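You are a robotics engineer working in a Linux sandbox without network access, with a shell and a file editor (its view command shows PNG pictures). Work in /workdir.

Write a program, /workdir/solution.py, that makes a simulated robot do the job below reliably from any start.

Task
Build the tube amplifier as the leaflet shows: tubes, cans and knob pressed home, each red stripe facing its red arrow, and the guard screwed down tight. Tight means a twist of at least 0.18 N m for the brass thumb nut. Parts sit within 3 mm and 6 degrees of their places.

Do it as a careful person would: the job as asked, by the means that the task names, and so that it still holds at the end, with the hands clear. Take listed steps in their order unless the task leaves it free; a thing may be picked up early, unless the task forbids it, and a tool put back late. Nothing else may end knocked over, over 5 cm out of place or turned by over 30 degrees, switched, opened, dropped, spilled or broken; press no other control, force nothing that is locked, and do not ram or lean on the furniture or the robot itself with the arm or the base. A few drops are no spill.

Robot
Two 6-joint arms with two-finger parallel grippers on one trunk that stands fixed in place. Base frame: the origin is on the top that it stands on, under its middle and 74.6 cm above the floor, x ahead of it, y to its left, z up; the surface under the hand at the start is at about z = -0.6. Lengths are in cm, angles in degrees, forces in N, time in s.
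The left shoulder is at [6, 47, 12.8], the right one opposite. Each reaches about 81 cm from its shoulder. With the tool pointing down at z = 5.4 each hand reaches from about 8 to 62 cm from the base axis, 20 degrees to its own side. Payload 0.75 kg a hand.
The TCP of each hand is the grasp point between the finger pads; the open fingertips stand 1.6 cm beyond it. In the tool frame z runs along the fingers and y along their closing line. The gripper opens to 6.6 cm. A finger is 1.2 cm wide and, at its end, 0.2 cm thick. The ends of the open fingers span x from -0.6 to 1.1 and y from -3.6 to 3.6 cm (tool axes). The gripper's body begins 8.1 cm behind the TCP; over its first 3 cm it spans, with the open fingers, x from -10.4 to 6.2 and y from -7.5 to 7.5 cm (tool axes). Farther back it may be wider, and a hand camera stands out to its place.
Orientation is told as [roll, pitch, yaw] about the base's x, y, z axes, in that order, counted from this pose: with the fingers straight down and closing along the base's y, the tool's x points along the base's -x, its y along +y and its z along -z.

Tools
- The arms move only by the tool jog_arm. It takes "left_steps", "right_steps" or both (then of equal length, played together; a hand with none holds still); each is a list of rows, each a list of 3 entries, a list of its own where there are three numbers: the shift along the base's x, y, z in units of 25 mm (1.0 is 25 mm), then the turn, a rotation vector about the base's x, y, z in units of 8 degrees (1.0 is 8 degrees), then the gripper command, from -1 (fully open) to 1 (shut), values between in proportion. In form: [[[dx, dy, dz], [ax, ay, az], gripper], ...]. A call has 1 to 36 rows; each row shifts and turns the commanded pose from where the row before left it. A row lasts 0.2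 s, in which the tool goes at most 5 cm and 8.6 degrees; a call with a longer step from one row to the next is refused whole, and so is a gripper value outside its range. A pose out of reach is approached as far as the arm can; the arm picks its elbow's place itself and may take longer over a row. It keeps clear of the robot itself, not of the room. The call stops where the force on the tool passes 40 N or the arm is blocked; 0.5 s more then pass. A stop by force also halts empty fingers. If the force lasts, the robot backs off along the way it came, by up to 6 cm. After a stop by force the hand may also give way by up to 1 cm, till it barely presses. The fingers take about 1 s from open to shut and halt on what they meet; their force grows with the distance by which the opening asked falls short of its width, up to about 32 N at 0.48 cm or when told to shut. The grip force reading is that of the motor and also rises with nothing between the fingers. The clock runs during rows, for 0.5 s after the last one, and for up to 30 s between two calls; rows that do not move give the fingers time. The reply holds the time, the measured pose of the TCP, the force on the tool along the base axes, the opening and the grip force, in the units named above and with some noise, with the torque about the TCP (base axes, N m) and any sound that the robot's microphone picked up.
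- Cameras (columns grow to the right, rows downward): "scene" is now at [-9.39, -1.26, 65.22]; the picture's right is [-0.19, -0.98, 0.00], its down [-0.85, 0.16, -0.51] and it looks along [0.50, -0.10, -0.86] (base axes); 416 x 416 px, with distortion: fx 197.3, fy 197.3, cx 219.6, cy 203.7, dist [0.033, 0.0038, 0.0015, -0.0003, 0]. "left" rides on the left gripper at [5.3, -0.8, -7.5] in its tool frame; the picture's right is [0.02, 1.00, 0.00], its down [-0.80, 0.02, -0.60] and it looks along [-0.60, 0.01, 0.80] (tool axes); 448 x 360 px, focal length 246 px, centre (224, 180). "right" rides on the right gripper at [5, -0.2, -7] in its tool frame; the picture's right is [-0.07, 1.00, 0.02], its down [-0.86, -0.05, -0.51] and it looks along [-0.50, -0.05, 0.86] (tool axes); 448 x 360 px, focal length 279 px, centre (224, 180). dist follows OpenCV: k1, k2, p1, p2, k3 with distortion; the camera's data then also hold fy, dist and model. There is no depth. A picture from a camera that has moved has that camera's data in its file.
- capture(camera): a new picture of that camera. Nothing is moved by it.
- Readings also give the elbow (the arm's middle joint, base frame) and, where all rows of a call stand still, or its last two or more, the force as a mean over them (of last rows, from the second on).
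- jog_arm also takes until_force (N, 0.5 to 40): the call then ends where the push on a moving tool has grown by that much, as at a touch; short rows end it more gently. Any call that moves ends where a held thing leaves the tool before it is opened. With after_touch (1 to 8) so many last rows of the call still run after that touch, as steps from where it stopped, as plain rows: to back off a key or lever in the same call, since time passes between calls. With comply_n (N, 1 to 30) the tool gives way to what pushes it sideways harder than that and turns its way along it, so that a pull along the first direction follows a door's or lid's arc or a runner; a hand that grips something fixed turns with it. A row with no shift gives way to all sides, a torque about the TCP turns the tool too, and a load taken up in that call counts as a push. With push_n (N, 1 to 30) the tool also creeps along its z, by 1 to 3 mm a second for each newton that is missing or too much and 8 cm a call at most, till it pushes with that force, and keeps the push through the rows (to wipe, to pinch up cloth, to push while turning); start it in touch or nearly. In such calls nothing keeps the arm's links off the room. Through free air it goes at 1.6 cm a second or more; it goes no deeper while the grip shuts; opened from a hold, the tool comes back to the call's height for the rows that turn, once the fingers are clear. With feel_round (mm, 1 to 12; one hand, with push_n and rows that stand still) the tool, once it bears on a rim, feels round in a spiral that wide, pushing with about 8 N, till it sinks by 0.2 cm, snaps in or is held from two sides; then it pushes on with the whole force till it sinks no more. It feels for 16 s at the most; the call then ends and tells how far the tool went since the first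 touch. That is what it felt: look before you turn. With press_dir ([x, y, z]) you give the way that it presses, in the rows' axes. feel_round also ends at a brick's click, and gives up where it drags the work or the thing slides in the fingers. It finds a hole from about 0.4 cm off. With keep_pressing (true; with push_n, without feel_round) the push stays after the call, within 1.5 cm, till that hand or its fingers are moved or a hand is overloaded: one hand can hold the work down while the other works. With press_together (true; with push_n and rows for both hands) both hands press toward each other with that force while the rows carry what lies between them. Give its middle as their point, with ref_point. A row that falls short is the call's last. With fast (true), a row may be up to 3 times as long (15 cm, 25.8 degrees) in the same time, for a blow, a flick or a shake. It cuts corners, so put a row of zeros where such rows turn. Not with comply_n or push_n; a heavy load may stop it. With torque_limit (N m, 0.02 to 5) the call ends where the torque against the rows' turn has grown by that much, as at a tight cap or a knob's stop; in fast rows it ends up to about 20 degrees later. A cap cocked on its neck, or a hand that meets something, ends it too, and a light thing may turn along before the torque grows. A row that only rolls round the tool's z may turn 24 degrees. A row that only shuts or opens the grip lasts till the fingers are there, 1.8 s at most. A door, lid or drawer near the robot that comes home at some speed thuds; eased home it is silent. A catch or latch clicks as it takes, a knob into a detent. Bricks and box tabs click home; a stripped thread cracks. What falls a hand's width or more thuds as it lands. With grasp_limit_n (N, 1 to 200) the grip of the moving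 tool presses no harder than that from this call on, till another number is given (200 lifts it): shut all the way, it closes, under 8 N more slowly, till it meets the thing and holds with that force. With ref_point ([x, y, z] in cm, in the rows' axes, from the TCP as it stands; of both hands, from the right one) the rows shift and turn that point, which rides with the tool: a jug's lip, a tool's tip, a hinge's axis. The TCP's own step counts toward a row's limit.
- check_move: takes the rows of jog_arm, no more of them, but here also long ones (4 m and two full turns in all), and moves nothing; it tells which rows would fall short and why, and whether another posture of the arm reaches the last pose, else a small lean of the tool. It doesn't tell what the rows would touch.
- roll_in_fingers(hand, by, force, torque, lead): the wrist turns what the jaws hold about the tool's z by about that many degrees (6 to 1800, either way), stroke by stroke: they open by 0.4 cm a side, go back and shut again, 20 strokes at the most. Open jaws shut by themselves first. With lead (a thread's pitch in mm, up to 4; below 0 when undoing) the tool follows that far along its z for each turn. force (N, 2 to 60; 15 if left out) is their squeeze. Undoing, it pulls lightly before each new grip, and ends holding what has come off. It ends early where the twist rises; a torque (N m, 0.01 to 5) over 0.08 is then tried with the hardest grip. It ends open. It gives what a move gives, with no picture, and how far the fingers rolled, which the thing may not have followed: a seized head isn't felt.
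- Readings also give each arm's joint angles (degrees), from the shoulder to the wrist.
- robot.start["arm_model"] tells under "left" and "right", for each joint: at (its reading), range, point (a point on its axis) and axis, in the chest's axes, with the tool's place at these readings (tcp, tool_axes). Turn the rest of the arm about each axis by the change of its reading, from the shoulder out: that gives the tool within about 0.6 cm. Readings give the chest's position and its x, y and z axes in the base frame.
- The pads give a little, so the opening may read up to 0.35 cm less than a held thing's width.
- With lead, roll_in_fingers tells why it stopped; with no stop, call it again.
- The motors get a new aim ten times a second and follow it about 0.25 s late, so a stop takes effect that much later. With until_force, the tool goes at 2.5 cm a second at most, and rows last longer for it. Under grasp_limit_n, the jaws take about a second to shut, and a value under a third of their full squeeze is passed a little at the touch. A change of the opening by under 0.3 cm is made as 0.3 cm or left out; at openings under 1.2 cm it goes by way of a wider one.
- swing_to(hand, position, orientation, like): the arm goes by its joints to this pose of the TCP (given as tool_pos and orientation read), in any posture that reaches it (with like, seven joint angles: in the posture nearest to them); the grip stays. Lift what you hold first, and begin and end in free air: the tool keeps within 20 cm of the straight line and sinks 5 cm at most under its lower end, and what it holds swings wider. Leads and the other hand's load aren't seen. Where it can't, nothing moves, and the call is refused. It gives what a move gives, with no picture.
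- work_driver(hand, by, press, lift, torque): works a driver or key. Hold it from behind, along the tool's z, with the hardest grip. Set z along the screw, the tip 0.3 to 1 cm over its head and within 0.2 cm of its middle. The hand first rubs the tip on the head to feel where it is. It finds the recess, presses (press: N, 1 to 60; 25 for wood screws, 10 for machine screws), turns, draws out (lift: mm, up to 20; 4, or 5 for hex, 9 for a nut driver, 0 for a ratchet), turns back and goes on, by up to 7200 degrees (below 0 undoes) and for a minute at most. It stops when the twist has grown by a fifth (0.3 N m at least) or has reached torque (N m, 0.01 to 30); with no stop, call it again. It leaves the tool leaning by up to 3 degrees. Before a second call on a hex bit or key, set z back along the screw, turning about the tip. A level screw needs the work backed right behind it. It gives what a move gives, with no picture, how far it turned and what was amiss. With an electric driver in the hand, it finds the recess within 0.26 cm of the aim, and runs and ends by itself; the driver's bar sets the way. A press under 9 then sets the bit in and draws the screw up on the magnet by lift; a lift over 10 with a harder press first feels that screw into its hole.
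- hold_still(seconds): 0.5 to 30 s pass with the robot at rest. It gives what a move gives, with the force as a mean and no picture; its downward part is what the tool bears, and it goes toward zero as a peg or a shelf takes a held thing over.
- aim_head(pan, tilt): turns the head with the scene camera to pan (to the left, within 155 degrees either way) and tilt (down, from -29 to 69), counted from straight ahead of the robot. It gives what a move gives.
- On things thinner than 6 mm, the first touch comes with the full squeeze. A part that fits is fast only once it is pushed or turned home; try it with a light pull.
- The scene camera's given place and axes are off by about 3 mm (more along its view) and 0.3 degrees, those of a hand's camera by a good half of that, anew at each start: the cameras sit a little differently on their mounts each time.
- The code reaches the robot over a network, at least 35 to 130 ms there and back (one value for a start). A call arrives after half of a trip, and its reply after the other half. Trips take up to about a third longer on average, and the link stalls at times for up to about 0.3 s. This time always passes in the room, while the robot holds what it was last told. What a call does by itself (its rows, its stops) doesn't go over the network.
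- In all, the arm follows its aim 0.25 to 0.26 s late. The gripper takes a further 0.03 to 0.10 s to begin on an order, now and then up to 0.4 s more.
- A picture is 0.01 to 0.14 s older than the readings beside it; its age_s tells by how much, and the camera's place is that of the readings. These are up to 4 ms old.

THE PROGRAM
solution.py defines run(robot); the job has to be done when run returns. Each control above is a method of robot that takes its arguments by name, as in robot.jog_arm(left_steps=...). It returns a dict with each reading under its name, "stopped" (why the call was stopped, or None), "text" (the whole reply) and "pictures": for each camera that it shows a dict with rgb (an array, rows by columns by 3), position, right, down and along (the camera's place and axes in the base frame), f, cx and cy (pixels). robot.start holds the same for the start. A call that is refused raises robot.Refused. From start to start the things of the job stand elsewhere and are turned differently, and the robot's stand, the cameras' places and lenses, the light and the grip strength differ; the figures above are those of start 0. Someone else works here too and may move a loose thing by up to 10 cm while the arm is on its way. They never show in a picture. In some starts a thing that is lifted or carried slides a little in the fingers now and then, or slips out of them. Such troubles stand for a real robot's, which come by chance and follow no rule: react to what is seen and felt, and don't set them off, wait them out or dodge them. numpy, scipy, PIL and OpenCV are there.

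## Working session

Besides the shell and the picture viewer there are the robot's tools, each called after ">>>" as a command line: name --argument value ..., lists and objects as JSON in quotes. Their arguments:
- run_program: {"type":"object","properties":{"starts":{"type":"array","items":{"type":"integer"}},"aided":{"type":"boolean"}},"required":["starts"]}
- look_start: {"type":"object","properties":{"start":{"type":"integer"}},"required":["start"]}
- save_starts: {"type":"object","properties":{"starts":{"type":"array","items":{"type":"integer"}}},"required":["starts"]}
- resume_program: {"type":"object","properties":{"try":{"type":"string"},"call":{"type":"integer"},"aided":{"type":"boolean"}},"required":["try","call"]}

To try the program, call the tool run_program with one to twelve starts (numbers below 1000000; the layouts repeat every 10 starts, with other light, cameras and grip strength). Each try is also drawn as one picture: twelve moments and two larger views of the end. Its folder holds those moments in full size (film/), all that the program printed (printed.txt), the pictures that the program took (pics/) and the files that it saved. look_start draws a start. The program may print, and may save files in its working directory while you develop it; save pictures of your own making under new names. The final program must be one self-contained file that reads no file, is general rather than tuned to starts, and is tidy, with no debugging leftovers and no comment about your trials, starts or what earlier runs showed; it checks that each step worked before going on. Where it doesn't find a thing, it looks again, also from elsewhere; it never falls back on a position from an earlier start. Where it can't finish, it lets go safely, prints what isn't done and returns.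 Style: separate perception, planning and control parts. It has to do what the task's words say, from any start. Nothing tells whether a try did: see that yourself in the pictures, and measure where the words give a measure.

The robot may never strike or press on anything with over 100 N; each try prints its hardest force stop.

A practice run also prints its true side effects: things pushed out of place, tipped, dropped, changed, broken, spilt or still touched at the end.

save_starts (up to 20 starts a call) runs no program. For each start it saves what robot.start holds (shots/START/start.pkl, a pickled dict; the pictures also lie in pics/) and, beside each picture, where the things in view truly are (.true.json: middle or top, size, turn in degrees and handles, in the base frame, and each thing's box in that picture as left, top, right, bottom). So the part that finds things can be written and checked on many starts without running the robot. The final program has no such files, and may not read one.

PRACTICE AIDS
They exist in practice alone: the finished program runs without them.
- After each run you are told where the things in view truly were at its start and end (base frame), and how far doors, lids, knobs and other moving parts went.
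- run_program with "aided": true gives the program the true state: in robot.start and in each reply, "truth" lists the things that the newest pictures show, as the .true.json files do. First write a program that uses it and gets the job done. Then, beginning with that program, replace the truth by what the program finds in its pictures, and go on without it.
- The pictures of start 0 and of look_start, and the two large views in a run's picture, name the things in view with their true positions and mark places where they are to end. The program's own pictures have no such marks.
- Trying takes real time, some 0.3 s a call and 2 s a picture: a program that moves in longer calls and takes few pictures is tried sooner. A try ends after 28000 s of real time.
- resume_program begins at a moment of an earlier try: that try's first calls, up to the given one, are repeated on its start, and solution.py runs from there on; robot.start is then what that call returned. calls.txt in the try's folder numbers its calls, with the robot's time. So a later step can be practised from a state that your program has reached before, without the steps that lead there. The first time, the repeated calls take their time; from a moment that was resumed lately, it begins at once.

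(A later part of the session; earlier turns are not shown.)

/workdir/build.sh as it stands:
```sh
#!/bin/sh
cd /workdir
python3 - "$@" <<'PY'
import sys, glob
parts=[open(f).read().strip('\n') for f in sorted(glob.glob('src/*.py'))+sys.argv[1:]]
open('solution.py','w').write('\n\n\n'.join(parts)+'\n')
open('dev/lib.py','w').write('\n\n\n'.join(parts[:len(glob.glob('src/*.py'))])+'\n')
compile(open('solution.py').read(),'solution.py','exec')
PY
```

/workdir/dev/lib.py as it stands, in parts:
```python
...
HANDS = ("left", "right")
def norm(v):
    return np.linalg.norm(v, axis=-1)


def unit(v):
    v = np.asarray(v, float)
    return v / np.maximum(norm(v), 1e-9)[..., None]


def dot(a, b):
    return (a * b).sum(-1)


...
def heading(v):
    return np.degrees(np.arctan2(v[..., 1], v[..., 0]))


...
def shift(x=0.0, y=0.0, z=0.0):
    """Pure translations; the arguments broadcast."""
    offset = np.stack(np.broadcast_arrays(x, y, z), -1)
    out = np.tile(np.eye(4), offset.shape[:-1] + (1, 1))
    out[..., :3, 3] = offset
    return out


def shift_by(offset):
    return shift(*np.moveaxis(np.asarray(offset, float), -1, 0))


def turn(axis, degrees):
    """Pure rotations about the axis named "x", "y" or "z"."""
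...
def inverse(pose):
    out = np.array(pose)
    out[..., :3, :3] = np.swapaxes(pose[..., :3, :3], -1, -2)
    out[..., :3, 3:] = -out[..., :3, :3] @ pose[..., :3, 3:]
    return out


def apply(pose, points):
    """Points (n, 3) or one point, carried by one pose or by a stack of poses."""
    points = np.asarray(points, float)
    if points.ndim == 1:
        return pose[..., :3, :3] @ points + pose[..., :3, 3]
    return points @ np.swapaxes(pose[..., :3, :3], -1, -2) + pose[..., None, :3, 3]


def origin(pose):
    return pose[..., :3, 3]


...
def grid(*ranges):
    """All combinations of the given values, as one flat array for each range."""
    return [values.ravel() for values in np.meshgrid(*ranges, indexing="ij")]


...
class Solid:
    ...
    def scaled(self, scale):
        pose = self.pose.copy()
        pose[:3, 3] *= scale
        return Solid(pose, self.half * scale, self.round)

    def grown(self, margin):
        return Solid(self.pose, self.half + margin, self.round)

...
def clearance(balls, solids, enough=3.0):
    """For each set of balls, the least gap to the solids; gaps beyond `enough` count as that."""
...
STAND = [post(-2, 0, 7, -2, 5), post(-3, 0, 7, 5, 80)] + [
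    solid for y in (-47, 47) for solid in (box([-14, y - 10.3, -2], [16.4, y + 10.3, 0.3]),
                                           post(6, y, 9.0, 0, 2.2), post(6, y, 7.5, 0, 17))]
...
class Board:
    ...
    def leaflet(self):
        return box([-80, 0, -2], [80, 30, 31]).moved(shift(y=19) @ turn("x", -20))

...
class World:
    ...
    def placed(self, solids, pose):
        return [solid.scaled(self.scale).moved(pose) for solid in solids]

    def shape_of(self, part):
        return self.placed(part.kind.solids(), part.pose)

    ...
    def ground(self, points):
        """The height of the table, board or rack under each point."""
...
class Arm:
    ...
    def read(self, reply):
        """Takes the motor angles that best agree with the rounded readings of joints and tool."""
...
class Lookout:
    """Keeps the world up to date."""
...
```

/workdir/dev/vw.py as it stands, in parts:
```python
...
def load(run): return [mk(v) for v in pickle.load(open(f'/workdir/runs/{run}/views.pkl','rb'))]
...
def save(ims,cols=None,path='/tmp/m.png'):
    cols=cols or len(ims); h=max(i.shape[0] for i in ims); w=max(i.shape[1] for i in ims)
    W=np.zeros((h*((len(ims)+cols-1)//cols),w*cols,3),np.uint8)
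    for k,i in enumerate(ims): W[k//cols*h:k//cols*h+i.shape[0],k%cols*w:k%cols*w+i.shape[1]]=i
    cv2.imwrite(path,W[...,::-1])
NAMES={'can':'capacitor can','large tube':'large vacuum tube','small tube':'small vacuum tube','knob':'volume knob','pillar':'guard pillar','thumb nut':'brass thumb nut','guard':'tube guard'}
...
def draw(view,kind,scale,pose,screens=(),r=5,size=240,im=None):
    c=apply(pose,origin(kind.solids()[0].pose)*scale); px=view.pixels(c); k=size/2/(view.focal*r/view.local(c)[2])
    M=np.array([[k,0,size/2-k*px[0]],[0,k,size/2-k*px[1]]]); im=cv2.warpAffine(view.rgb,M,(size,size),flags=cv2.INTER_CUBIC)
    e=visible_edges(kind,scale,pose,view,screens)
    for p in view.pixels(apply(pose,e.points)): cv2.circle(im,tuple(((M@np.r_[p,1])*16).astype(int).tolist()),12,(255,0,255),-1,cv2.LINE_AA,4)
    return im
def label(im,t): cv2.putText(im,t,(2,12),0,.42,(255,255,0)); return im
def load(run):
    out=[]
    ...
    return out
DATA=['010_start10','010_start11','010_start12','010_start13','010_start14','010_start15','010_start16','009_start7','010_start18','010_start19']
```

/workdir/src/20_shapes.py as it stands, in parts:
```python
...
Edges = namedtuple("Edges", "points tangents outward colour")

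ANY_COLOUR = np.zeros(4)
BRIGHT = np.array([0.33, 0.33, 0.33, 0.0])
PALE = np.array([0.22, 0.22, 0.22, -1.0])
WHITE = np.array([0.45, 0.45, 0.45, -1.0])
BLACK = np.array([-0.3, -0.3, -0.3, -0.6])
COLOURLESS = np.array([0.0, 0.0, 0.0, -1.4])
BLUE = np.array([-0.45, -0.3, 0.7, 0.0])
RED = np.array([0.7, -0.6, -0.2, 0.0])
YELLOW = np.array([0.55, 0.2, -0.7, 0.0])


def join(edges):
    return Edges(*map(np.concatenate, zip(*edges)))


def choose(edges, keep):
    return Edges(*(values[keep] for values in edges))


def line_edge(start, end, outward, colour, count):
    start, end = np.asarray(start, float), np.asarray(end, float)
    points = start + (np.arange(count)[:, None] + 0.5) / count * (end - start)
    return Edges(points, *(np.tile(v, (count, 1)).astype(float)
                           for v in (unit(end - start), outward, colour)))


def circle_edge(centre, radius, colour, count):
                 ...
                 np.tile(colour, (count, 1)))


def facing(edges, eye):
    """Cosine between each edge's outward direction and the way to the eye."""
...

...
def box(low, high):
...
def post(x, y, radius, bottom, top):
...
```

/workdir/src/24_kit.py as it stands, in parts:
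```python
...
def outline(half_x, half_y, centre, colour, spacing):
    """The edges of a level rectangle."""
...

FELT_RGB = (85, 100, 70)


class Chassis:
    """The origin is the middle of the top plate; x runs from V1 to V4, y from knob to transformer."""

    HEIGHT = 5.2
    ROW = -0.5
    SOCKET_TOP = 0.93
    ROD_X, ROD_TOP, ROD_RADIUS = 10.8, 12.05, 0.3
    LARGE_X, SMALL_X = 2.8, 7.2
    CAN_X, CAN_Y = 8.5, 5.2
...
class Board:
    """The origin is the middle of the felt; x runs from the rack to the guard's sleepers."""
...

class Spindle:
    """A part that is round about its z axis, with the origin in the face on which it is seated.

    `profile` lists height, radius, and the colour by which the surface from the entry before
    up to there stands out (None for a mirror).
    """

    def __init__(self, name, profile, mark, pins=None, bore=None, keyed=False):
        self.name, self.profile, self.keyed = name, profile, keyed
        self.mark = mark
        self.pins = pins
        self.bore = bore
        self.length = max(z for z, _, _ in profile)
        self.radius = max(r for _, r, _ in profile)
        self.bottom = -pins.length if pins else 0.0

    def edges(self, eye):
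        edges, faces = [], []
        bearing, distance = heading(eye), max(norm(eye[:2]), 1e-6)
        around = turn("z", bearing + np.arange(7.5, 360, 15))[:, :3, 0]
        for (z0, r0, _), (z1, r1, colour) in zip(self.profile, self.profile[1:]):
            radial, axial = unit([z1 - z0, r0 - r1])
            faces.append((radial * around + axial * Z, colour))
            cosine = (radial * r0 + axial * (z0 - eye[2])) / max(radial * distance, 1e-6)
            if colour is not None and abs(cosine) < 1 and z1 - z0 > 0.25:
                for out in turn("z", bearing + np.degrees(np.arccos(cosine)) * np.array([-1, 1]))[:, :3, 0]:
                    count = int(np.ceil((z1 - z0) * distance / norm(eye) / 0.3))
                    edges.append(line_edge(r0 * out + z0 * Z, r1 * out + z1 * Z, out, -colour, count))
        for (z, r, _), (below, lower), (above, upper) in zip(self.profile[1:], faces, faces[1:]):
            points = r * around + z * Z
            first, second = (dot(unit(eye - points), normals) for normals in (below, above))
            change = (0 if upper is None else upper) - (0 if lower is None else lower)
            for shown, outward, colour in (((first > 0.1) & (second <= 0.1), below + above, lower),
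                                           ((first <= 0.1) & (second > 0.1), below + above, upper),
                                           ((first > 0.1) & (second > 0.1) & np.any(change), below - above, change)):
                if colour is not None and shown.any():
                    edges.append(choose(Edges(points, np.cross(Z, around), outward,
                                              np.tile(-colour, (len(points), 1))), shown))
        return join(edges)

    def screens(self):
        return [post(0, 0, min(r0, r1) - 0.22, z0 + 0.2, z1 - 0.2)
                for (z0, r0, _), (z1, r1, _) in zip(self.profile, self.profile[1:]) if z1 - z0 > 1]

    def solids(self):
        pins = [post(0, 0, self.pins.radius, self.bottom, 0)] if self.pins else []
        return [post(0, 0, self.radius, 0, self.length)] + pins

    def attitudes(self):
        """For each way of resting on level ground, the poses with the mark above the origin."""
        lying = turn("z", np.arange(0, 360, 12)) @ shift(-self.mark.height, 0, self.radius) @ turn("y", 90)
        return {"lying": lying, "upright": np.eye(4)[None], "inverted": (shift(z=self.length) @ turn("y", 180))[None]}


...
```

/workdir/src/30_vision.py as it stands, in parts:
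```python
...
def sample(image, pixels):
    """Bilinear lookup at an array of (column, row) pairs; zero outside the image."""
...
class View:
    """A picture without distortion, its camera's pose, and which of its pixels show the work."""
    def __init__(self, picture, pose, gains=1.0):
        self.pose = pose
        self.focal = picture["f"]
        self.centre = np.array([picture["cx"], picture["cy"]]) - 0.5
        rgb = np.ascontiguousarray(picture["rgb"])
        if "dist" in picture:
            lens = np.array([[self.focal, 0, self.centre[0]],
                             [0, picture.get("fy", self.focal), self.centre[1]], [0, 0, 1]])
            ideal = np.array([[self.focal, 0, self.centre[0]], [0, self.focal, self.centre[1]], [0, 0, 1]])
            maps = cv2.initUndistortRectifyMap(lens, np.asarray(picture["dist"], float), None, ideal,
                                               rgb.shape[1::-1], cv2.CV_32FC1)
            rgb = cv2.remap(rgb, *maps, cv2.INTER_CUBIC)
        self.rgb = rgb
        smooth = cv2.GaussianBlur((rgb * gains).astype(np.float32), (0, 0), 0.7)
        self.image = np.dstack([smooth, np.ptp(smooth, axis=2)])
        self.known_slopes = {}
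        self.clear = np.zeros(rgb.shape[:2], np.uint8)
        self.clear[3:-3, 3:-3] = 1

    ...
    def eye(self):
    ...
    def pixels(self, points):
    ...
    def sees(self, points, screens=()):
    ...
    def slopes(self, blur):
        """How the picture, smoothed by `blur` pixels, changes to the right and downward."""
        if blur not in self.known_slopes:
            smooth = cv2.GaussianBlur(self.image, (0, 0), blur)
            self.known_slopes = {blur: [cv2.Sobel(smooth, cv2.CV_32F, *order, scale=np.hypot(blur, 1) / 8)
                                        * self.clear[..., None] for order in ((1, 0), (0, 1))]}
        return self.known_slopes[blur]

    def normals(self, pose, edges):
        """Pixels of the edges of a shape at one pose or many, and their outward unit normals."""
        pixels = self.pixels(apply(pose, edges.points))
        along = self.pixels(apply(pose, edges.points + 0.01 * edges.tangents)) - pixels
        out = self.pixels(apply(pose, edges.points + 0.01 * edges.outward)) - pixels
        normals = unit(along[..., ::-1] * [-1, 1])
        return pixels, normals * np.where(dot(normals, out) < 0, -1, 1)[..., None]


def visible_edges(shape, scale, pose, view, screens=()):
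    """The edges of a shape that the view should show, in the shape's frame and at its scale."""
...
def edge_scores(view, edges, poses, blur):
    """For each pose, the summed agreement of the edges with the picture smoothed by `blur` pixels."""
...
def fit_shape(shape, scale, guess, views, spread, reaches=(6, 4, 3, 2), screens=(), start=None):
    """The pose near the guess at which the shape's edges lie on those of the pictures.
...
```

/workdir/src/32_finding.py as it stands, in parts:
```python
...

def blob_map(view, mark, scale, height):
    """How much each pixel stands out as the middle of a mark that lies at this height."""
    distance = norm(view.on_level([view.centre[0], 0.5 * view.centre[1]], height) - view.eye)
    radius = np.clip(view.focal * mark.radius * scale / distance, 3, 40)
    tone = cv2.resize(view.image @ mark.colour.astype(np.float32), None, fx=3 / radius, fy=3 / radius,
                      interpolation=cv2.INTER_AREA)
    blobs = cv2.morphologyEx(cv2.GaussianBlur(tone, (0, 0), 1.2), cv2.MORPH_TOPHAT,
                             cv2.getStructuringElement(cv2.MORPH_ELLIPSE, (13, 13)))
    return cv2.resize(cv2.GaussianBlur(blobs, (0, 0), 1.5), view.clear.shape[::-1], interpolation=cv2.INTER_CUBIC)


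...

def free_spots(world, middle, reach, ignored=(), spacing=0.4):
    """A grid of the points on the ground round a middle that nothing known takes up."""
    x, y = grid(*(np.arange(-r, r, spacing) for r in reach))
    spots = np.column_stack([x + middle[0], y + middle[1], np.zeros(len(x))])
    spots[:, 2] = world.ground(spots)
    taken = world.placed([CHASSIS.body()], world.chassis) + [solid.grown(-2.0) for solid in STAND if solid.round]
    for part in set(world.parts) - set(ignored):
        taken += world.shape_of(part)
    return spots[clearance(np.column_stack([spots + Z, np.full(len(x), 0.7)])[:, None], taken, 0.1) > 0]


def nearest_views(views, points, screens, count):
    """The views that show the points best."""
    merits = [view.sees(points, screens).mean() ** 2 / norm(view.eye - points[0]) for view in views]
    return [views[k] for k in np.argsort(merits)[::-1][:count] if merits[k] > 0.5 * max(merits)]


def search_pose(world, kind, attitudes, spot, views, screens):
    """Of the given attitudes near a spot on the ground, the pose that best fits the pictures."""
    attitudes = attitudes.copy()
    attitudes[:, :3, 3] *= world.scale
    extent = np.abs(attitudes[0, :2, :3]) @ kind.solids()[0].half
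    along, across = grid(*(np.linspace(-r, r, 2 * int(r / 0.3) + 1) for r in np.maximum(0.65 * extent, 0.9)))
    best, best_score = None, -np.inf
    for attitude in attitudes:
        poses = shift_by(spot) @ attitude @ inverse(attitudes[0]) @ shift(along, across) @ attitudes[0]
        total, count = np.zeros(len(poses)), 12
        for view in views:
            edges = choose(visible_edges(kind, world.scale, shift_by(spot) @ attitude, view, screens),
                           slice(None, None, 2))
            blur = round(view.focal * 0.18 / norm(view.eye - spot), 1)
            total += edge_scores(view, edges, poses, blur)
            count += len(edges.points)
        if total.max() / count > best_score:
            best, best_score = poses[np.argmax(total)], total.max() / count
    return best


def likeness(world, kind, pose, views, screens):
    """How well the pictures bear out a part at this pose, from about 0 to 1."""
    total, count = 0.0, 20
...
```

View /tmp/m.png

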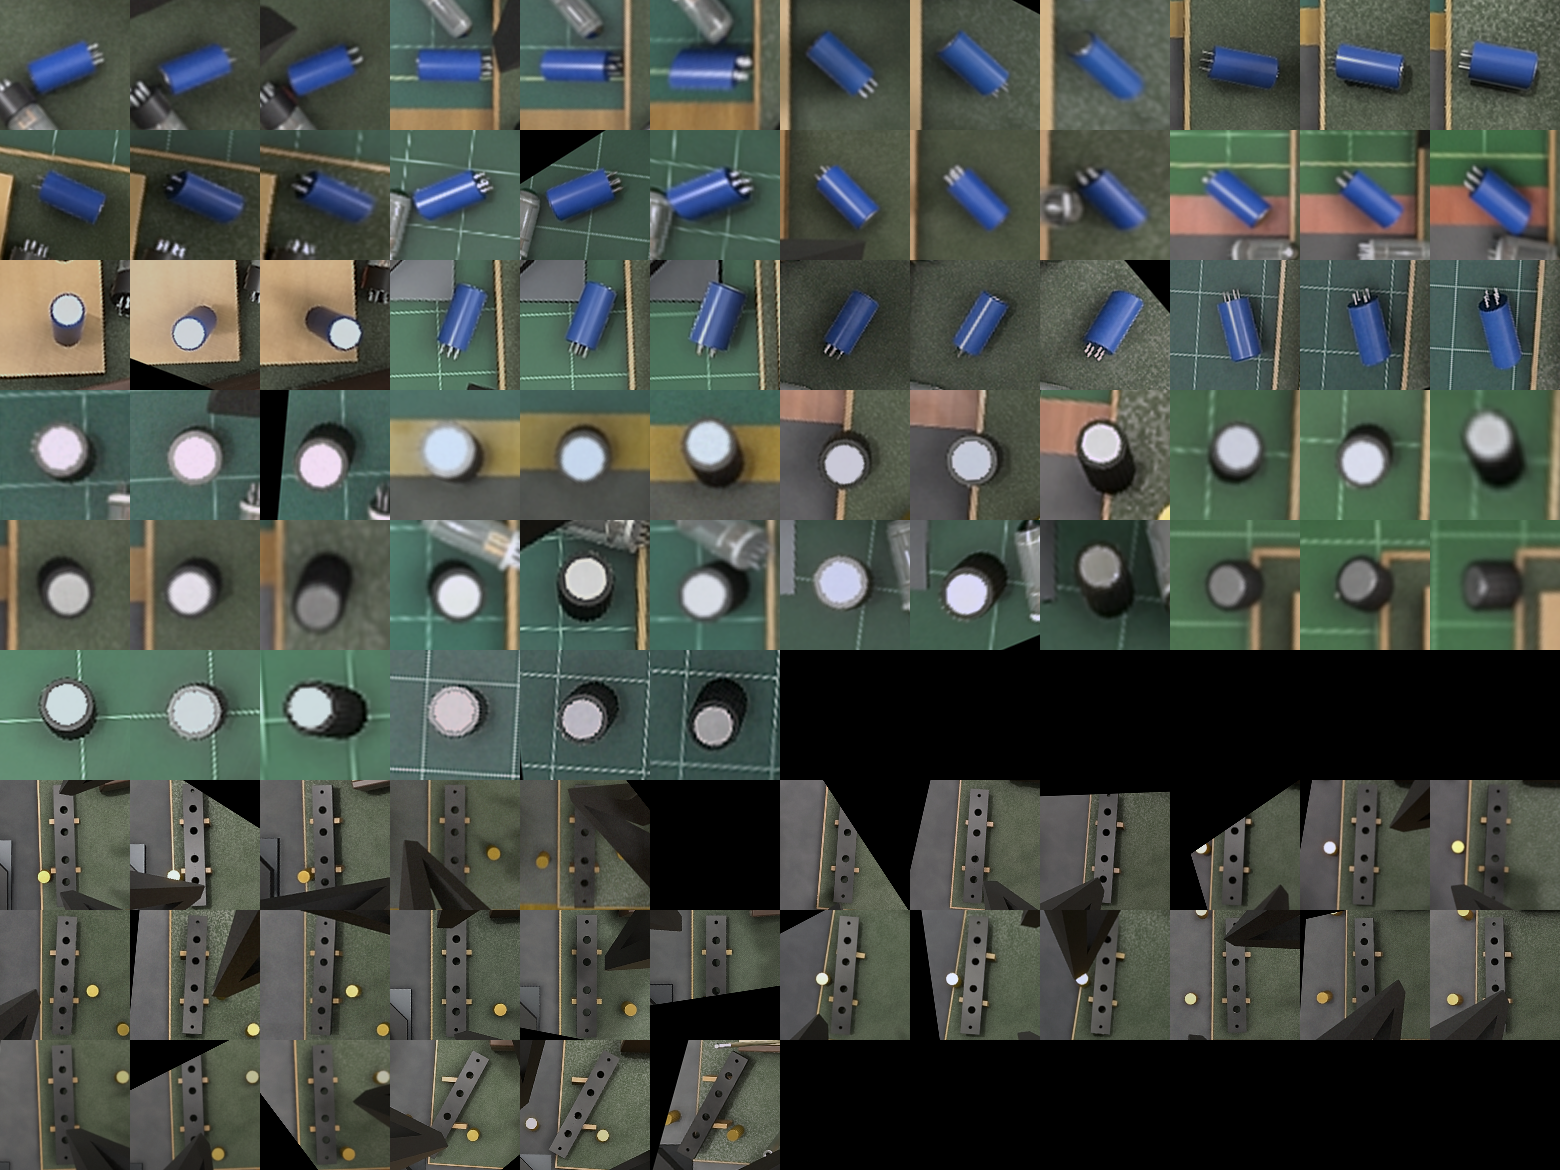

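```bash
cd /workdir && python3 - <<'E'
import re
p='src/20_shapes.py'; s=open(p).read()
a=s.index('ANY_COLOUR = '); b=s.index('def join(')
s=s[:a]+'''ANY_COLOUR = np.zeros(4)
BRIGHT = np.array([0.33, 0.33, 0.33, 0.0])


class Finish:
    """A kind of surface: the colour by which it stands out, and its shades from dim to bright."""

    def __init__(self, contrast, tolerance, *shades):
        self.contrast = np.array(contrast, float)
        colours = np.column_stack(grid(*[np.arange(2, 256, 4, dtype=np.float32)] * 3))
        misses = []
        for dim, bright in zip(np.array(shades), np.array(shades[1:])):
            share = np.clip((colours - dim) @ (bright - dim) / np.sum((bright - dim) ** 2), 0, 1)
            misses.append(norm(colours - dim - share[:, None] * (bright - dim)))
        spread = tolerance * (0.5 + colours.mean(1) / 200)
        self.chances = (1 / (1 + (np.min(misses, 0) / spread) ** 4)).astype(np.float32).reshape(64, 64, 64)

    def chance(self, rgb):
        """How well colours agree with this finish, from 0 to 1."""
        return self.chances[tuple(np.moveaxis(np.clip(rgb[..., :3], 0, 255).astype(int) // 4, -1, 0))]


'''+s[b:]
open(p,'w').write(s)

p='src/24_kit.py'; s=open(p).read()
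s=s.replace('''FELT_RGB = (85, 100, 70)
''','''FELT_RGB = (85, 100, 70)
GLASS = Finish([0.18, 0.18, 0.18, -1.0], 12, (88, 90, 88), (190, 192, 190))
PORCELAIN = Finish([0.45, 0.45, 0.45, -1.0], 14, (135, 133, 130), (255, 255, 255))
STEEL = Finish(BRIGHT, 13, (100, 100, 100), (255, 255, 255))
BAKELITE = Finish([-0.3, -0.3, -0.3, -0.6], 10, (8, 8, 8), (66, 64, 64))
GREY_PAINT = Finish([0, 0, 0, -1.4], 7, (45, 45, 44), (115, 114, 114))
BLUE_PAINT = Finish([-0.45, -0.3, 0.7, 0], 22, (28, 40, 85), (58, 88, 178), (140, 160, 220))
RED_PAINT = Finish([0.7, -0.6, -0.2, 0], 22, (75, 22, 20), (180, 35, 30), (220, 95, 85))
BRASS = Finish([0.55, 0.2, -0.7, 0], 16, (50, 38, 12), (120, 85, 25), (190, 140, 50))
GLOSSY_BRASS = Finish([0.6, 0.4, -0.15, 0], 18, (135, 105, 35), (215, 175, 60), (215, 215, 125), (225, 225, 225))
''')
a=s.index('class Spindle:')
s=s[:a]+'''class Spindle:
    """A part that is round about its z axis, with the origin in the face on which it is seated.

    `profile` lists height, radius, and the finish of the surface from the entry before up to
    there (None for a mirror).
    """

    def __init__(self, name, profile, pins=None, bore=None, keyed=False):
        self.name, self.profile, self.keyed = name, profile, keyed
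        self.pins, self.bore = pins, bore
        self.length = max(z for z, _, _ in profile)
        self.radius = max(r for _, r, _ in profile)
        self.bottom = -pins.length if pins else 0.0

    def bands(self):
        return [(z0, r0, z1, r1, finish) for (z0, r0, _), (z1, r1, finish) in zip(self.profile, self.profile[1:])]

    def edges(self, eye):
        edges, faces = [], []
        bearing, distance = heading(eye), max(norm(eye[:2]), 1e-6)
        around = turn("z", bearing + np.arange(7.5, 360, 15))[:, :3, 0]
        for z0, r0, z1, r1, finish in self.bands():
            radial, axial = unit([z1 - z0, r0 - r1])
            faces.append((radial * around + axial * Z, finish))
            cosine = (radial * r0 + axial * (z0 - eye[2])) / max(radial * distance, 1e-6)
            if finish and abs(cosine) < 1 and z1 - z0 > 0.25:
                for out in turn("z", bearing + np.degrees(np.arccos(cosine)) * np.array([-1, 1]))[:, :3, 0]:
                    count = int(np.ceil((z1 - z0) * distance / norm(eye) / 0.3))
                    edges.append(line_edge(r0 * out + z0 * Z, r1 * out + z1 * Z, out, -finish.contrast, count))
        for (z, r, _), (below, lower), (above, upper) in zip(self.profile[1:], faces, faces[1:]):
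            points = r * around + z * Z
            first, second = (dot(unit(eye - points), normals) > 0.1 for normals in (below, above))
            rims = [(first & ~second, below + above, lower and lower.contrast),
                    (second & ~first, below + above, upper and upper.contrast)]
            if lower is not upper:
                change = (upper.contrast if upper else 0) - (lower.contrast if lower else 0)
                rims.append((first & second, np.cross(np.cross(Z, around), below + above), change))
            edges += [choose(Edges(points, np.cross(Z, around), outward, np.tile(-colour, (len(points), 1))), shown)
                      for shown, outward, colour in rims if colour is not None]
        return join(edges)

    def skin(self, eye):
        """For each band that shows, its finish, points that face the eye, and how much it counts."""
        around = turn("z", heading(eye) + np.arange(0, 360, 30))[:, :3, 0]
        patches = []
        for z0, r0, z1, r1, finish in self.bands():
            width = np.hypot(z1 - z0, r1 - r0)
            shares = (np.arange(np.ceil(width / 0.9))[:, None, None] + 0.5) / np.ceil(width / 0.9)
            points = (r0 + shares * (r1 - r0)) * around + (z0 + shares * (z1 - z0)) * Z
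            shown = dot(unit(eye - points), (z1 - z0) * around + (r0 - r1) * Z) > 0.4 * width
            if finish and shown.any():
                patches.append((finish, points[shown], np.sqrt(shown.mean() * width * (r0 + r1))))
        return patches

    def screens(self):
        return [post(0, 0, min(r0, r1) - 0.22, z0 + 0.2, z1 - 0.2) for z0, r0, z1, r1, _ in self.bands() if z1 - z0 > 1]

    def solids(self):
        pins = [post(0, 0, self.pins.radius, self.bottom, 0)] if self.pins else []
        return [post(0, 0, self.radius, 0, self.length)] + pins

    def attitudes(self):
        """For each way of resting on level ground, the poses with the middle above the origin."""
        lying = turn("z", np.arange(0, 360, 15)) @ shift(-self.length / 2, 0, self.radius) @ turn("y", 90)
        return {"lying": lying, "upright": np.eye(4)[None], "inverted": (shift(z=self.length) @ turn("y", 180))[None]}


class Guard:
    """The bar over the tubes. The origin is the middle of its lower face; x runs along it."""

    name = "guard"
    HALF_LENGTH, HALF_WIDTH, THICKNESS = 12.2, 2.0, 0.5
    HOLES = [(side * x, radius) for side in (-1, 1)
             for x, radius in ((Chassis.LARGE_X, 0.78), (Chassis.SMALL_X, 0.78), (Chassis.ROD_X, 0.37))]

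    def edges(self, eye):
        top, bottom = (outline(self.HALF_LENGTH, self.HALF_WIDTH, z * Z, ANY_COLOUR, 0.5) for z in (self.THICKNESS, 0))
        holes = [circle_edge([x, 0, self.THICKNESS], radius, ANY_COLOUR, 12) for x, radius in self.HOLES]
        return join([choose(top, facing(top, eye) < 0.05), choose(bottom, facing(bottom, eye) >= 0.05), *holes])

    def skin(self, eye):
        x, y = grid([-11.5, -9, -5, 0, 5, 9, 11.5], [-1.4, 1.4])
        return [(GREY_PAINT, np.column_stack([x, y, np.full(len(x), self.THICKNESS)]), 1.0)]

    def screens(self):
        return []

    def solids(self):
        return [box([-self.HALF_LENGTH, -self.HALF_WIDTH, 0], [self.HALF_LENGTH, self.HALF_WIDTH, self.THICKNESS])]

    def attitudes(self):
        return {"upright": shift(z=1.0) @ turn("z", np.arange(0, 180, 4))}


Pins = namedtuple("Pins", "length radius")
Bore = namedtuple("Bore", "depth radius")

CHASSIS, BOARD, GUARD = Chassis(), Board(), Guard()
CAN = Spindle("can", [(0, 0, None), (0, 0.7, None), (0, 1.25, BAKELITE), (4.85, 1.25, BLUE_PAINT),
                      (5.05, 1.05, BLUE_PAINT), (5.05, 0, STEEL)], pins=Pins(0.9, 0.65))
LARGE_TUBE = Spindle("large tube", [(0, 0, None), (0, 1.0, None), (0, 1.6, BAKELITE), (2.1, 1.6, BAKELITE),
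                                    (2.2, 1.47, BAKELITE), (7.1, 1.47, GLASS), (7.7, 1.15, GLASS), (8.2, 0, None)],
                     pins=Pins(0.9, 0.9), keyed=True)
SMALL_TUBE = Spindle("small tube", [(0, 0, None), (0, 1.06, PORCELAIN), (0.35, 1.04, PORCELAIN), (4.4, 1.02, GLASS),
                                    (5.1, 0.8, GLASS), (5.5, 0, None)], pins=Pins(0.9, 0.6))
KNOB = Spindle("knob", [(0, 0, None), (0, 1.5, BAKELITE), (1.65, 1.5, BAKELITE), (1.8, 1.38, None), (1.8, 1.05, None),
                        (1.8, 0, STEEL)], bore=Bore(1.2, 0.35))
PILLAR = Spindle("pillar", [(0, 0, None), (0, 0.4, BAKELITE), (0, 0.72, STEEL), (10.4, 0.72, None), (10.4, 0.4, STEEL),
                            (10.4, 0, BAKELITE)], bore=Bore(10.4, 0.38))
NUT = Spindle("thumb nut", [(0, 0, None), (0, 0.35, BAKELITE), (0, 1.3, GLOSSY_BRASS), (1.6, 1.3, BRASS),
                            (1.6, 0, GLOSSY_BRASS)], bore=Bore(1.2, 0.35))
'''
open(p,'w').write(s)

p='src/30_vision.py'; s=open(p).read()
s=s.replace("smooth = cv2.GaussianBlur((rgb * gains).astype(np.float32), (0, 0), 0.7)","smooth = cv2.GaussianBlur(np.minimum(rgb * gains, 250 * np.min(gains)).astype(np.float32), (0, 0), 0.7)")
open(p,'w').write(s)
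E
cd dev; python3 - <<'E'
import json
for n in (0,4,9):
    t=json.load(open(f'truth{n}.json')); s=[x for x in t if 'board' in x['name']][0]['size'][0]/82
    print(n,round(s,3),{x['name']:[round(v/s,2) for v in x['size']] for x in t if x.get('size')})
E
```

```text
0 0.988 {'amplifier chassis': [25.81, 17.41, 17.01], 'guard pillar': [1.52, 1.42, 10.43], 'tube guard': [24.4, 3.95, 0.51], 'large vacuum tube': [3.24, 3.24, 8.71], 'small vacuum tube': [2.13, 2.13, 6.28], 'capacitor can': [2.53, 2.53, 5.67], 'brass thumb nut': [2.63, 2.63, 1.62], 'volume knob': [3.04, 3.04, 1.82], 'amplifier project board': [82.0, 33.0, 3.04], 'amplifier leaflet': [41.2, 18.83, 26.02]}
4 0.957 {'amplifier chassis': [25.8, 17.34, 17.03], 'guard pillar': [1.46, 1.46, 10.45], 'tube guard': [24.34, 3.97, 0.52], 'large vacuum tube': [3.24, 3.24, 8.67], 'small vacuum tube': [2.09, 2.09, 6.27], 'capacitor can': [2.51, 2.51, 5.75], 'brass thumb nut': [2.61, 2.61, 1.57], 'volume knob': [3.03, 3.03, 1.78], 'amplifier project board': [82.0, 33.01, 3.03], 'amplifier leaflet': [45.44, 20.79, 28.73]}
9 0.927 {'amplifier chassis': [25.79, 17.37, 17.05], 'guard pillar': [1.51, 1.4, 10.36], 'tube guard': [24.38, 3.99, 0.54], 'large vacuum tube': [3.24, 3.24, 8.74], 'small vacuum tube': [2.05, 2.05, 6.26], 'capacitor can': [2.48, 2.48, 5.72], 'brass thumb nut': [2.59, 2.59, 1.62], 'volume knob': [3.02, 3.02, 1.83], 'amplifier project board': [82.0, 33.02, 3.02], 'amplifier leaflet': [43.48, 19.96, 27.51]}
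```

```bash
cd /workdir && python3 - <<'E'
p='src/32_finding.py'; s=open(p).read()
a=s.index('def blob_map(')
s=s[:a]+'''def free_spots(world, middle, reach, ignored=(), spacing=0.4):
    """A grid of the points on the ground round a middle that nothing known takes up."""
    x, y = grid(*(np.arange(-r, r, spacing) for r in reach))
    spots = np.column_stack([x + middle[0], y + middle[1], np.zeros(len(x))])
    spots[:, 2] = world.ground(spots)
    taken = (world.placed([CHASSIS.body()], world.chassis) + world.placed([BOARD.leaflet()], world.board)
             + [solid.grown(-2.0) for solid in STAND if solid.round])
    for part in set(world.parts) - set(ignored):
        taken += world.shape_of(part)
    return spots[clearance(np.column_stack([spots + Z, np.full(len(x), 0.7)])[:, None], taken, 0.1) > 0]


def nearest_views(views, points, screens, count):
    """The views that show the points best."""
    merits = [view.sees(points, screens).mean() ** 2 / norm(view.eye - points[0]) for view in views]
    return [views[k] for k in np.argsort(merits)[::-1][:count] if merits[k] > 0.5 * max(merits)]


def colour_pattern(kind, scale, attitude):
    """What a part shows from above: finishes, their points and weights. Beside the part, its main
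    finish counts against it."""
    eye = apply(inverse(attitude), 100 * Z)
    skin = kind.skin(eye)
    total = sum(weight for _, _, weight in skin)
    pattern = [(finish, scale * points, weight / total) for finish, points, weight in skin]
    finish, points, _ = max(pattern, key=lambda entry: entry[2])
    ways = turn("z", np.arange(0, 360, 45))[:, :3, 0] @ attitude[:3, :3]
    body = kind.solids()[0].scaled(scale)
    probes = points.mean(0) + np.arange(0, 14, 0.1)[:, None, None] * ways
    return pattern + [(finish, probes[np.argmax(body.distance(probes) > 0.6, 0), range(len(ways))], -0.7)]


def likely_poses(world, kind, attitudes, views, spots, count):
    """The poses on the spots at which the pictures' colours agree best with a part."""
    pattern = colour_pattern(kind, world.scale, attitudes[0])
    attitudes = attitudes.copy()
    attitudes[:, :3, 3] *= world.scale

    def agreement(poses, pattern):
        middles = apply(poses, pattern[-1][1].mean(0))
        total, weight = np.zeros(len(poses)), np.full(len(poses), 0.25)
        for view in views:
            seen = view.sees(middles)
            seen[seen] = view.sees(middles[seen], world.screens()[:2])
            nearness = (30 / norm(middles[seen] - view.eye)) ** 2 * unit(view.eye - middles[seen])[:, 2] ** 2
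            weight[seen] += nearness
            for finish, points, share in pattern if seen.any() else ():
                shown = sample(view.presence(finish), view.pixels(apply(poses[seen], points)))
                total[seen] += nearness * share * shown.mean(1)
        return total / weight

    finish, around, _ = pattern[-1]
    promise = agreement(shift_by(spots), [(finish, apply(attitudes[0], around[:1]) * Z, 1.0)])
    poses = (shift_by(spots[np.argsort(-promise)[:150 * count]])[:, None] @ attitudes).reshape(-1, 4, 4)
    scores = agreement(poses, pattern)
    middles = apply(poses, world.scale * origin(kind.solids()[0].pose))
    for _ in range(count):
        best = np.argmax(scores)
        if scores[best] <= 0.03:
            return
        yield poses[best], scores[best]
        scores[norm(middles - middles[best]) < 2.0] = 0


def sharpen(world, kind, pose, views, screens):
    """The fit of a resting part whose pose is known to within a centimetre and 20 degrees."""
    middle = shift_by(apply(pose, world.scale * origin(kind.solids()[0].pose)))
    yaws = [0] if kind is not GUARD and abs(pose[2, 2]) > 0.7 else np.arange(-18, 19, 6)
    x, y, yaw = grid(np.linspace(-0.9, 0.9, 7), np.linspace(-0.9, 0.9, 7), yaws)
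    poses = middle @ shift(x, y) @ turn("z", yaw) @ inverse(middle) @ pose
    scores = sum(edge_scores(view, choose(visible_edges(kind, world.scale, pose, view, screens), slice(None, None, 2)),
                             poses, 1.5) for view in views)
    return fit_shape(kind, world.scale, poses[np.argmax(scores)], views, [0.4, 0.4, 0.4, 6, 6, 6], (5, 4, 3, 2), screens)


def likeness(world, kind, pose, views, screens):
    """How well the pictures bear out a part at this pose, from about 0 to 1."""
    edge_sum, edge_count, skin_sum, skin_weight = 0.0, 20, 0.0, 1e-6
    for view in views:
        edges = visible_edges(kind, world.scale, pose, view, screens)
        edge_sum += edge_scores(view, edges, pose[None], 0.8)[0]
        edge_count += len(edges.points)
        for finish, points, weight in kind.skin(apply(inverse(pose), view.eye) / world.scale):
            points = apply(pose, world.scale * points)
            seen = weight * view.sees(points, screens)
            skin_sum += np.mean(seen * finish.chance(sample(view.image, view.pixels(points))))
            skin_weight += seen.mean()
    return max(edge_sum / edge_count, 0) * skin_sum / skin_weight, edge_sum / edge_count, skin_sum / skin_weight


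def candidates(world, kind, views, spots, count, ignored=(), names=None):
    """Poses at which a part of this kind may lie on the spots, each with its likeness."""
    screens = world.screens(*ignored)
    body = kind.solids()[0].scaled(world.scale)
    found = []
    for name, attitudes in kind.attitudes().items():
        if names and name not in names: continue
        for guess, rough in likely_poses(world, kind, attitudes, views, spots, count):
            points = apply(guess @ body.pose, body.half * np.array([0 * X, X, -X, Y, -Y, Z, -Z]))
            chosen = nearest_views(views, points, screens, 3)
            flips = [0, 180] if name == "lying" else [0]
            for flip in turn("x", flips) if chosen else ():
                pose = sharpen(world, kind, guess @ body.pose @ flip @ inverse(body.pose), chosen, screens).pose
                found.append((likeness(world, kind, pose, chosen, screens), pose, name, rough))
    return sorted(found, key=lambda entry: -entry[0][0])
'''
open(p,'w').write(s)
p='src/30_vision.py'; s=open(p).read()
s=s.replace("self.known_slopes = {}\n","self.known_slopes, self.known_presences = {}, {}\n")
s=s.replace("self.known_slopes = {blur: [cv2.Sobel(smooth, cv2.CV_32F, *order, scale=np.hypot(blur, 1) / 8)\n                                        * self.clear[..., None] for order in ((1, 0), (0, 1))]}","self.known_slopes[blur] = [cv2.Sobel(smooth, cv2.CV_32F, *order, scale=np.hypot(blur, 1) / 8)\n                                       * self.clear[..., None] for order in ((1, 0), (0, 1))]")
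s=s.replace('''    def normals(self, pose, edges):''','''    def presence(self, finish):
        """For each pixel, how surely it shows a small thing of this finish."""
        if finish not in self.known_presences:
            rgb = self.image[..., :3]
            backdrop = cv2.medianBlur(np.minimum(rgb[::4, ::4], 255).astype(np.uint8), 27)
            unlike = norm(rgb - cv2.resize(backdrop, self.clear.shape[::-1]))
            shown = finish.chance(rgb) * np.tanh(cv2.GaussianBlur(unlike, (0, 0), 3) / 14) ** 2 * self.clear
            self.known_presences[finish] = cv2.GaussianBlur(shown, (0, 0), 2)
        return self.known_presences[finish]

    def normals(self, pose, edges):''')
open(p,'w').write(s)
E
./build.sh; cd dev; cat >> vw.py <<'E'
def scene(n):
    V=load(DATA[n]); T=V[0].info['truth']; W=V[-1].info
    ch=[t for t in T if t['name']=='amplifier chassis'][0]
    off=np.r_[origin(W['chassis'])[:2]-ch['centre'][:2], W['board'][2,3]-ch['foot_top_z'][0]]
    G={}; P=apply(W['chassis'],W['scale']*CHASSIS.PATCHES[:24,:3])
    for h in HANDS:
        c=[np.median(sample(v.rgb,v.pixels(P)[v.sees(P)]),0) for v in V if v.info['tag']=='cal' and v.info['hand']==h]
        g=[v.info['gains'] for v in V if v.info.get('hand')==h][-1]*np.array([1,1.015,0.98])
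        G[h]=g*190/(np.median(c,0)*g).mean()
    out=[]
    for v in V[1:]:
        w=View(dict(rgb=v.rgb,f=v.focal,cx=v.centre[0]+.5,cy=v.centre[1]+.5),v.pose,G[v.info['hand']]); w.clear=v.clear; w.info=v.info; out.append(w)
    return out,World(W['scale'],W['chassis'],W['board']),T,off
KINDS={k.name:k for k in (CAN,LARGE_TUBE,SMALL_TUBE,KNOB,PILLAR,NUT,GUARD)}
def mid(kind,pose,s): return apply(pose,s*origin(kind.solids()[0].pose))
E
cat > h3.py <<'E'
from vw import *
import sys,time
for n in map(int,sys.argv[1].split(',')):
    V,W,T,off=scene(n); S=[v for v in V if v.info['tag']=='survey']
    spots=free_spots(W,Lookout.WORK_MIDDLE,Lookout.WORK_REACH)
    for name in (sys.argv[2].split(',') if len(sys.argv)>2 else KINDS):
        k=KINDS[name]; t0=time.time()
        C=candidates(W,k,S,spots,6,names=['lying'] if getattr(k,'pins',0) else ['upright'])
        tr=np.array([t['centre'] for t in T if t['name']==NAMES[name]])+off
        line=''; nf=0
        for (l,e,sk),pose,att,r in C:
            d=norm(tr-mid(k,pose,W.scale))
            if d.min()<1.8: line+=f' T{d.argmin()}:{l:.2f}({e:.2f},{sk:.2f},{r:.2f})'
            elif nf<2: nf+=1; m=mid(k,pose,W.scale); line+=f' F[{m[0]:.0f},{m[1]:.0f}]:{l:.2f}({e:.2f},{sk:.2f},{r:.2f})'
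        print(n,name[:5],f'{time.time()-t0:.1f}s',line)
E
python3 h3.py 0,3,7
```

```text
0 can 0.8s  T0:0.31(0.48,0.64,0.46) T0:0.29(0.46,0.62,0.46) T0:0.22(0.35,0.62,0.32) T1:0.19(0.40,0.47,0.42) T1:0.17(0.33,0.51,0.33) T1:0.17(0.35,0.47,0.33) T1:0.11(0.22,0.52,0.42) T0:0.09(0.16,0.54,0.32) F[49,6]:0.07(0.16,0.41,0.22) F[49,6]:0.05(0.11,0.44,0.22) T1:0.05(0.10,0.45,0.21)
0 large 1.1s  T1:0.23(0.31,0.75,0.47) T0:0.21(0.34,0.61,0.32) T1:0.19(0.29,0.66,0.33) T0:0.18(0.26,0.67,0.44) F[41,24]:0.15(0.26,0.58,0.33) F[45,11]:0.13(0.23,0.57,0.32) T1:0.06(0.12,0.47,0.47) T0:0.00(-0.01,0.44,0.44)
0 small 0.9s  T1:0.36(0.43,0.84,0.51) F[14,37]:0.34(0.36,0.94,0.45) F[16,39]:0.30(0.31,0.96,0.45) T1:0.29(0.39,0.75,0.51) T0:0.14(0.24,0.59,0.39) T0:0.11(0.22,0.49,0.39)
0 knob 0.4s  T0:0.63(0.67,0.94,0.87) F[23,1]:0.06(0.09,0.66,0.68) F[19,13]:0.03(0.04,0.72,0.70)
0 pilla 0.3s  T1:0.83(0.86,0.97,0.34) T0:0.77(0.88,0.88,0.38) F[44,10]:0.04(0.07,0.59,0.33) F[16,21]:0.04(0.16,0.23,0.27)
0 thumb 0.5s  T1:0.57(0.57,1.00,0.73) T0:0.55(0.68,0.80,0.63) F[15,19]:0.40(0.57,0.72,0.69) F[36,-54]:0.25(0.25,1.00,0.43)
0 guard 0.7s  T0:0.60(0.68,0.88,0.26) F[15,45]:0.11(0.25,0.41,0.27) F[15,-51]:0.09(0.19,0.47,0.24)
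3 can 0.8s  T1:0.24(0.50,0.49,0.30) T1:0.22(0.40,0.55,0.42) T1:0.22(0.39,0.55,0.42) T0:0.21(0.42,0.50,0.32) T1:0.19(0.36,0.53,0.30) T0:0.16(0.33,0.49,0.24) T0:0.13(0.25,0.51,0.32) T0:0.11(0.26,0.42,0.24) T1:0.01(0.01,0.39,0.21) F[21,23]:0.00(0.02,0.15,0.21) F[19,21]:0.00(-0.10,0.36,0.23)
3 large 1.1s  T0:0.37(0.45,0.83,0.61) F[45,45]:0.30(0.41,0.72,0.37) T0:0.29(0.39,0.74,0.44) F[46,53]:0.23(0.35,0.65,0.44) T1:0.18(0.31,0.59,0.37) T1:0.18(0.29,0.61,0.40) T1:0.05(0.09,0.59,0.40) T0:0.05(0.11,0.46,0.61)
3 small 0.8s  T0:0.35(0.41,0.86,0.50) T0:0.29(0.37,0.80,0.50) F[46,45]:0.28(0.31,0.91,0.49) F[44,53]:0.26(0.29,0.90,0.53) T1:0.17(0.26,0.68,0.39) T1:0.16(0.19,0.83,0.39) T1:0.12(0.14,0.81,0.38)
3 knob 0.4s  T0:0.63(0.71,0.88,0.81) F[45,46]:0.12(0.14,0.89,0.71) F[23,25]:0.11(0.18,0.64,0.60)
3 pilla 0.3s  T1:0.75(0.87,0.86,0.43) T0:0.72(0.83,0.87,0.42) F[15,8]:0.09(0.16,0.60,0.43) F[17,35]:0.03(0.10,0.34,0.26)
3 thumb 0.4s  T1:0.63(0.70,0.89,0.67) T0:0.52(0.69,0.75,0.45) F[37,-35]:0.13(0.15,0.87,0.47) F[20,-38]:0.09(0.10,0.88,0.48)
3 guard 0.7s  T0:0.58(0.66,0.88,0.36) F[23,-12]:0.29(0.37,0.79,0.33) T0:0.29(0.35,0.83,0.34) F[23,-14]:0.26(0.32,0.81,0.35)
7 can 0.8s  T0:0.36(0.50,0.72,0.35) T0:0.34(0.49,0.70,0.60) T0:0.34(0.49,0.69,0.35) T0:0.34(0.48,0.70,0.60) T1:0.25(0.39,0.63,0.34) T1:0.25(0.39,0.63,0.50) T1:0.20(0.31,0.65,0.50) T1:0.20(0.31,0.65,0.34) T0:0.14(0.25,0.56,0.29) T0:0.12(0.19,0.62,0.29) T1:0.03(0.05,0.53,0.23) F[20,9]:0.02(0.04,0.50,0.23)
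7 large 1.1s  F[16,-40]:0.28(0.33,0.85,0.26) T0:0.24(0.40,0.61,0.42) T0:0.17(0.31,0.56,0.32) F[16,-40]:0.12(0.29,0.41,0.26) T0:0.02(0.06,0.36,0.42)
7 small 0.9s  T0:0.29(0.46,0.63,0.48) T1:0.29(0.36,0.80,0.49) T0:0.27(0.37,0.73,0.48) F[14,37]:0.20(0.27,0.72,0.38) F[15,39]:0.17(0.24,0.72,0.36) T1:0.09(0.13,0.75,0.49)
7 knob 0.4s  T0:0.31(0.42,0.74,0.64) F[19,6]:0.13(0.17,0.75,0.60) F[44,43]:0.05(0.07,0.80,0.66)
7 pilla 0.3s  T1:0.85(0.87,0.97,0.49) T0:0.79(0.86,0.91,0.44) F[35,34]:0.01(0.01,0.43,0.22) F[25,6]:0.00(-0.11,0.23,0.23)
7 thumb 0.4s  T1:0.52(0.74,0.70,0.63) T0:0.48(0.78,0.62,0.53) F[30,-57]:0.18(0.20,0.90,0.61) F[34,-38]:0.18(0.18,0.96,0.50)
7 guard 0.7s  T0:0.68(0.75,0.91,0.29) F[28,-22]:0.31(0.41,0.76,0.25) F[28,-24]:0.24(0.35,0.67,0.36)
```

```bash
cd /workdir/dev; cat > h4.py <<'E'
from vw import *
import sys,time
ims=[]
for n in map(int,sys.argv[1].split(',')):
    V,W,T,off=scene(n); S=[v for v in V if v.info['tag']=='survey']
    spots=free_spots(W,Lookout.WORK_MIDDLE,Lookout.WORK_REACH)
    for name in sys.argv[2].split(','):
        k=KINDS[name]
        C=candidates(W,k,S,spots,6,names=['lying'])
        tr=np.array([t['centre'] for t in T if t['name']==NAMES[name]])+off
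        for c in tr:
            for (l,e,sk),pose,att,r in C:
                if norm(c-mid(k,pose,W.scale))<1.8:
                    vs=nearest_views(S,c+np.array([0*X,X,-X,Y,-Y]),[],2)+[v for v in V if v.info['tag']=='close' and norm(v.info['centre']+off-c)<.1][:1]
                    ims+=[label(draw(v,k,W.scale,pose,r=6,size=250),f'{l:.2f}') for v in vs]; break
save(ims,6)
E
python3 h4.py 0,8 "can,large tube,small tube"
```

```text
(no output)
```

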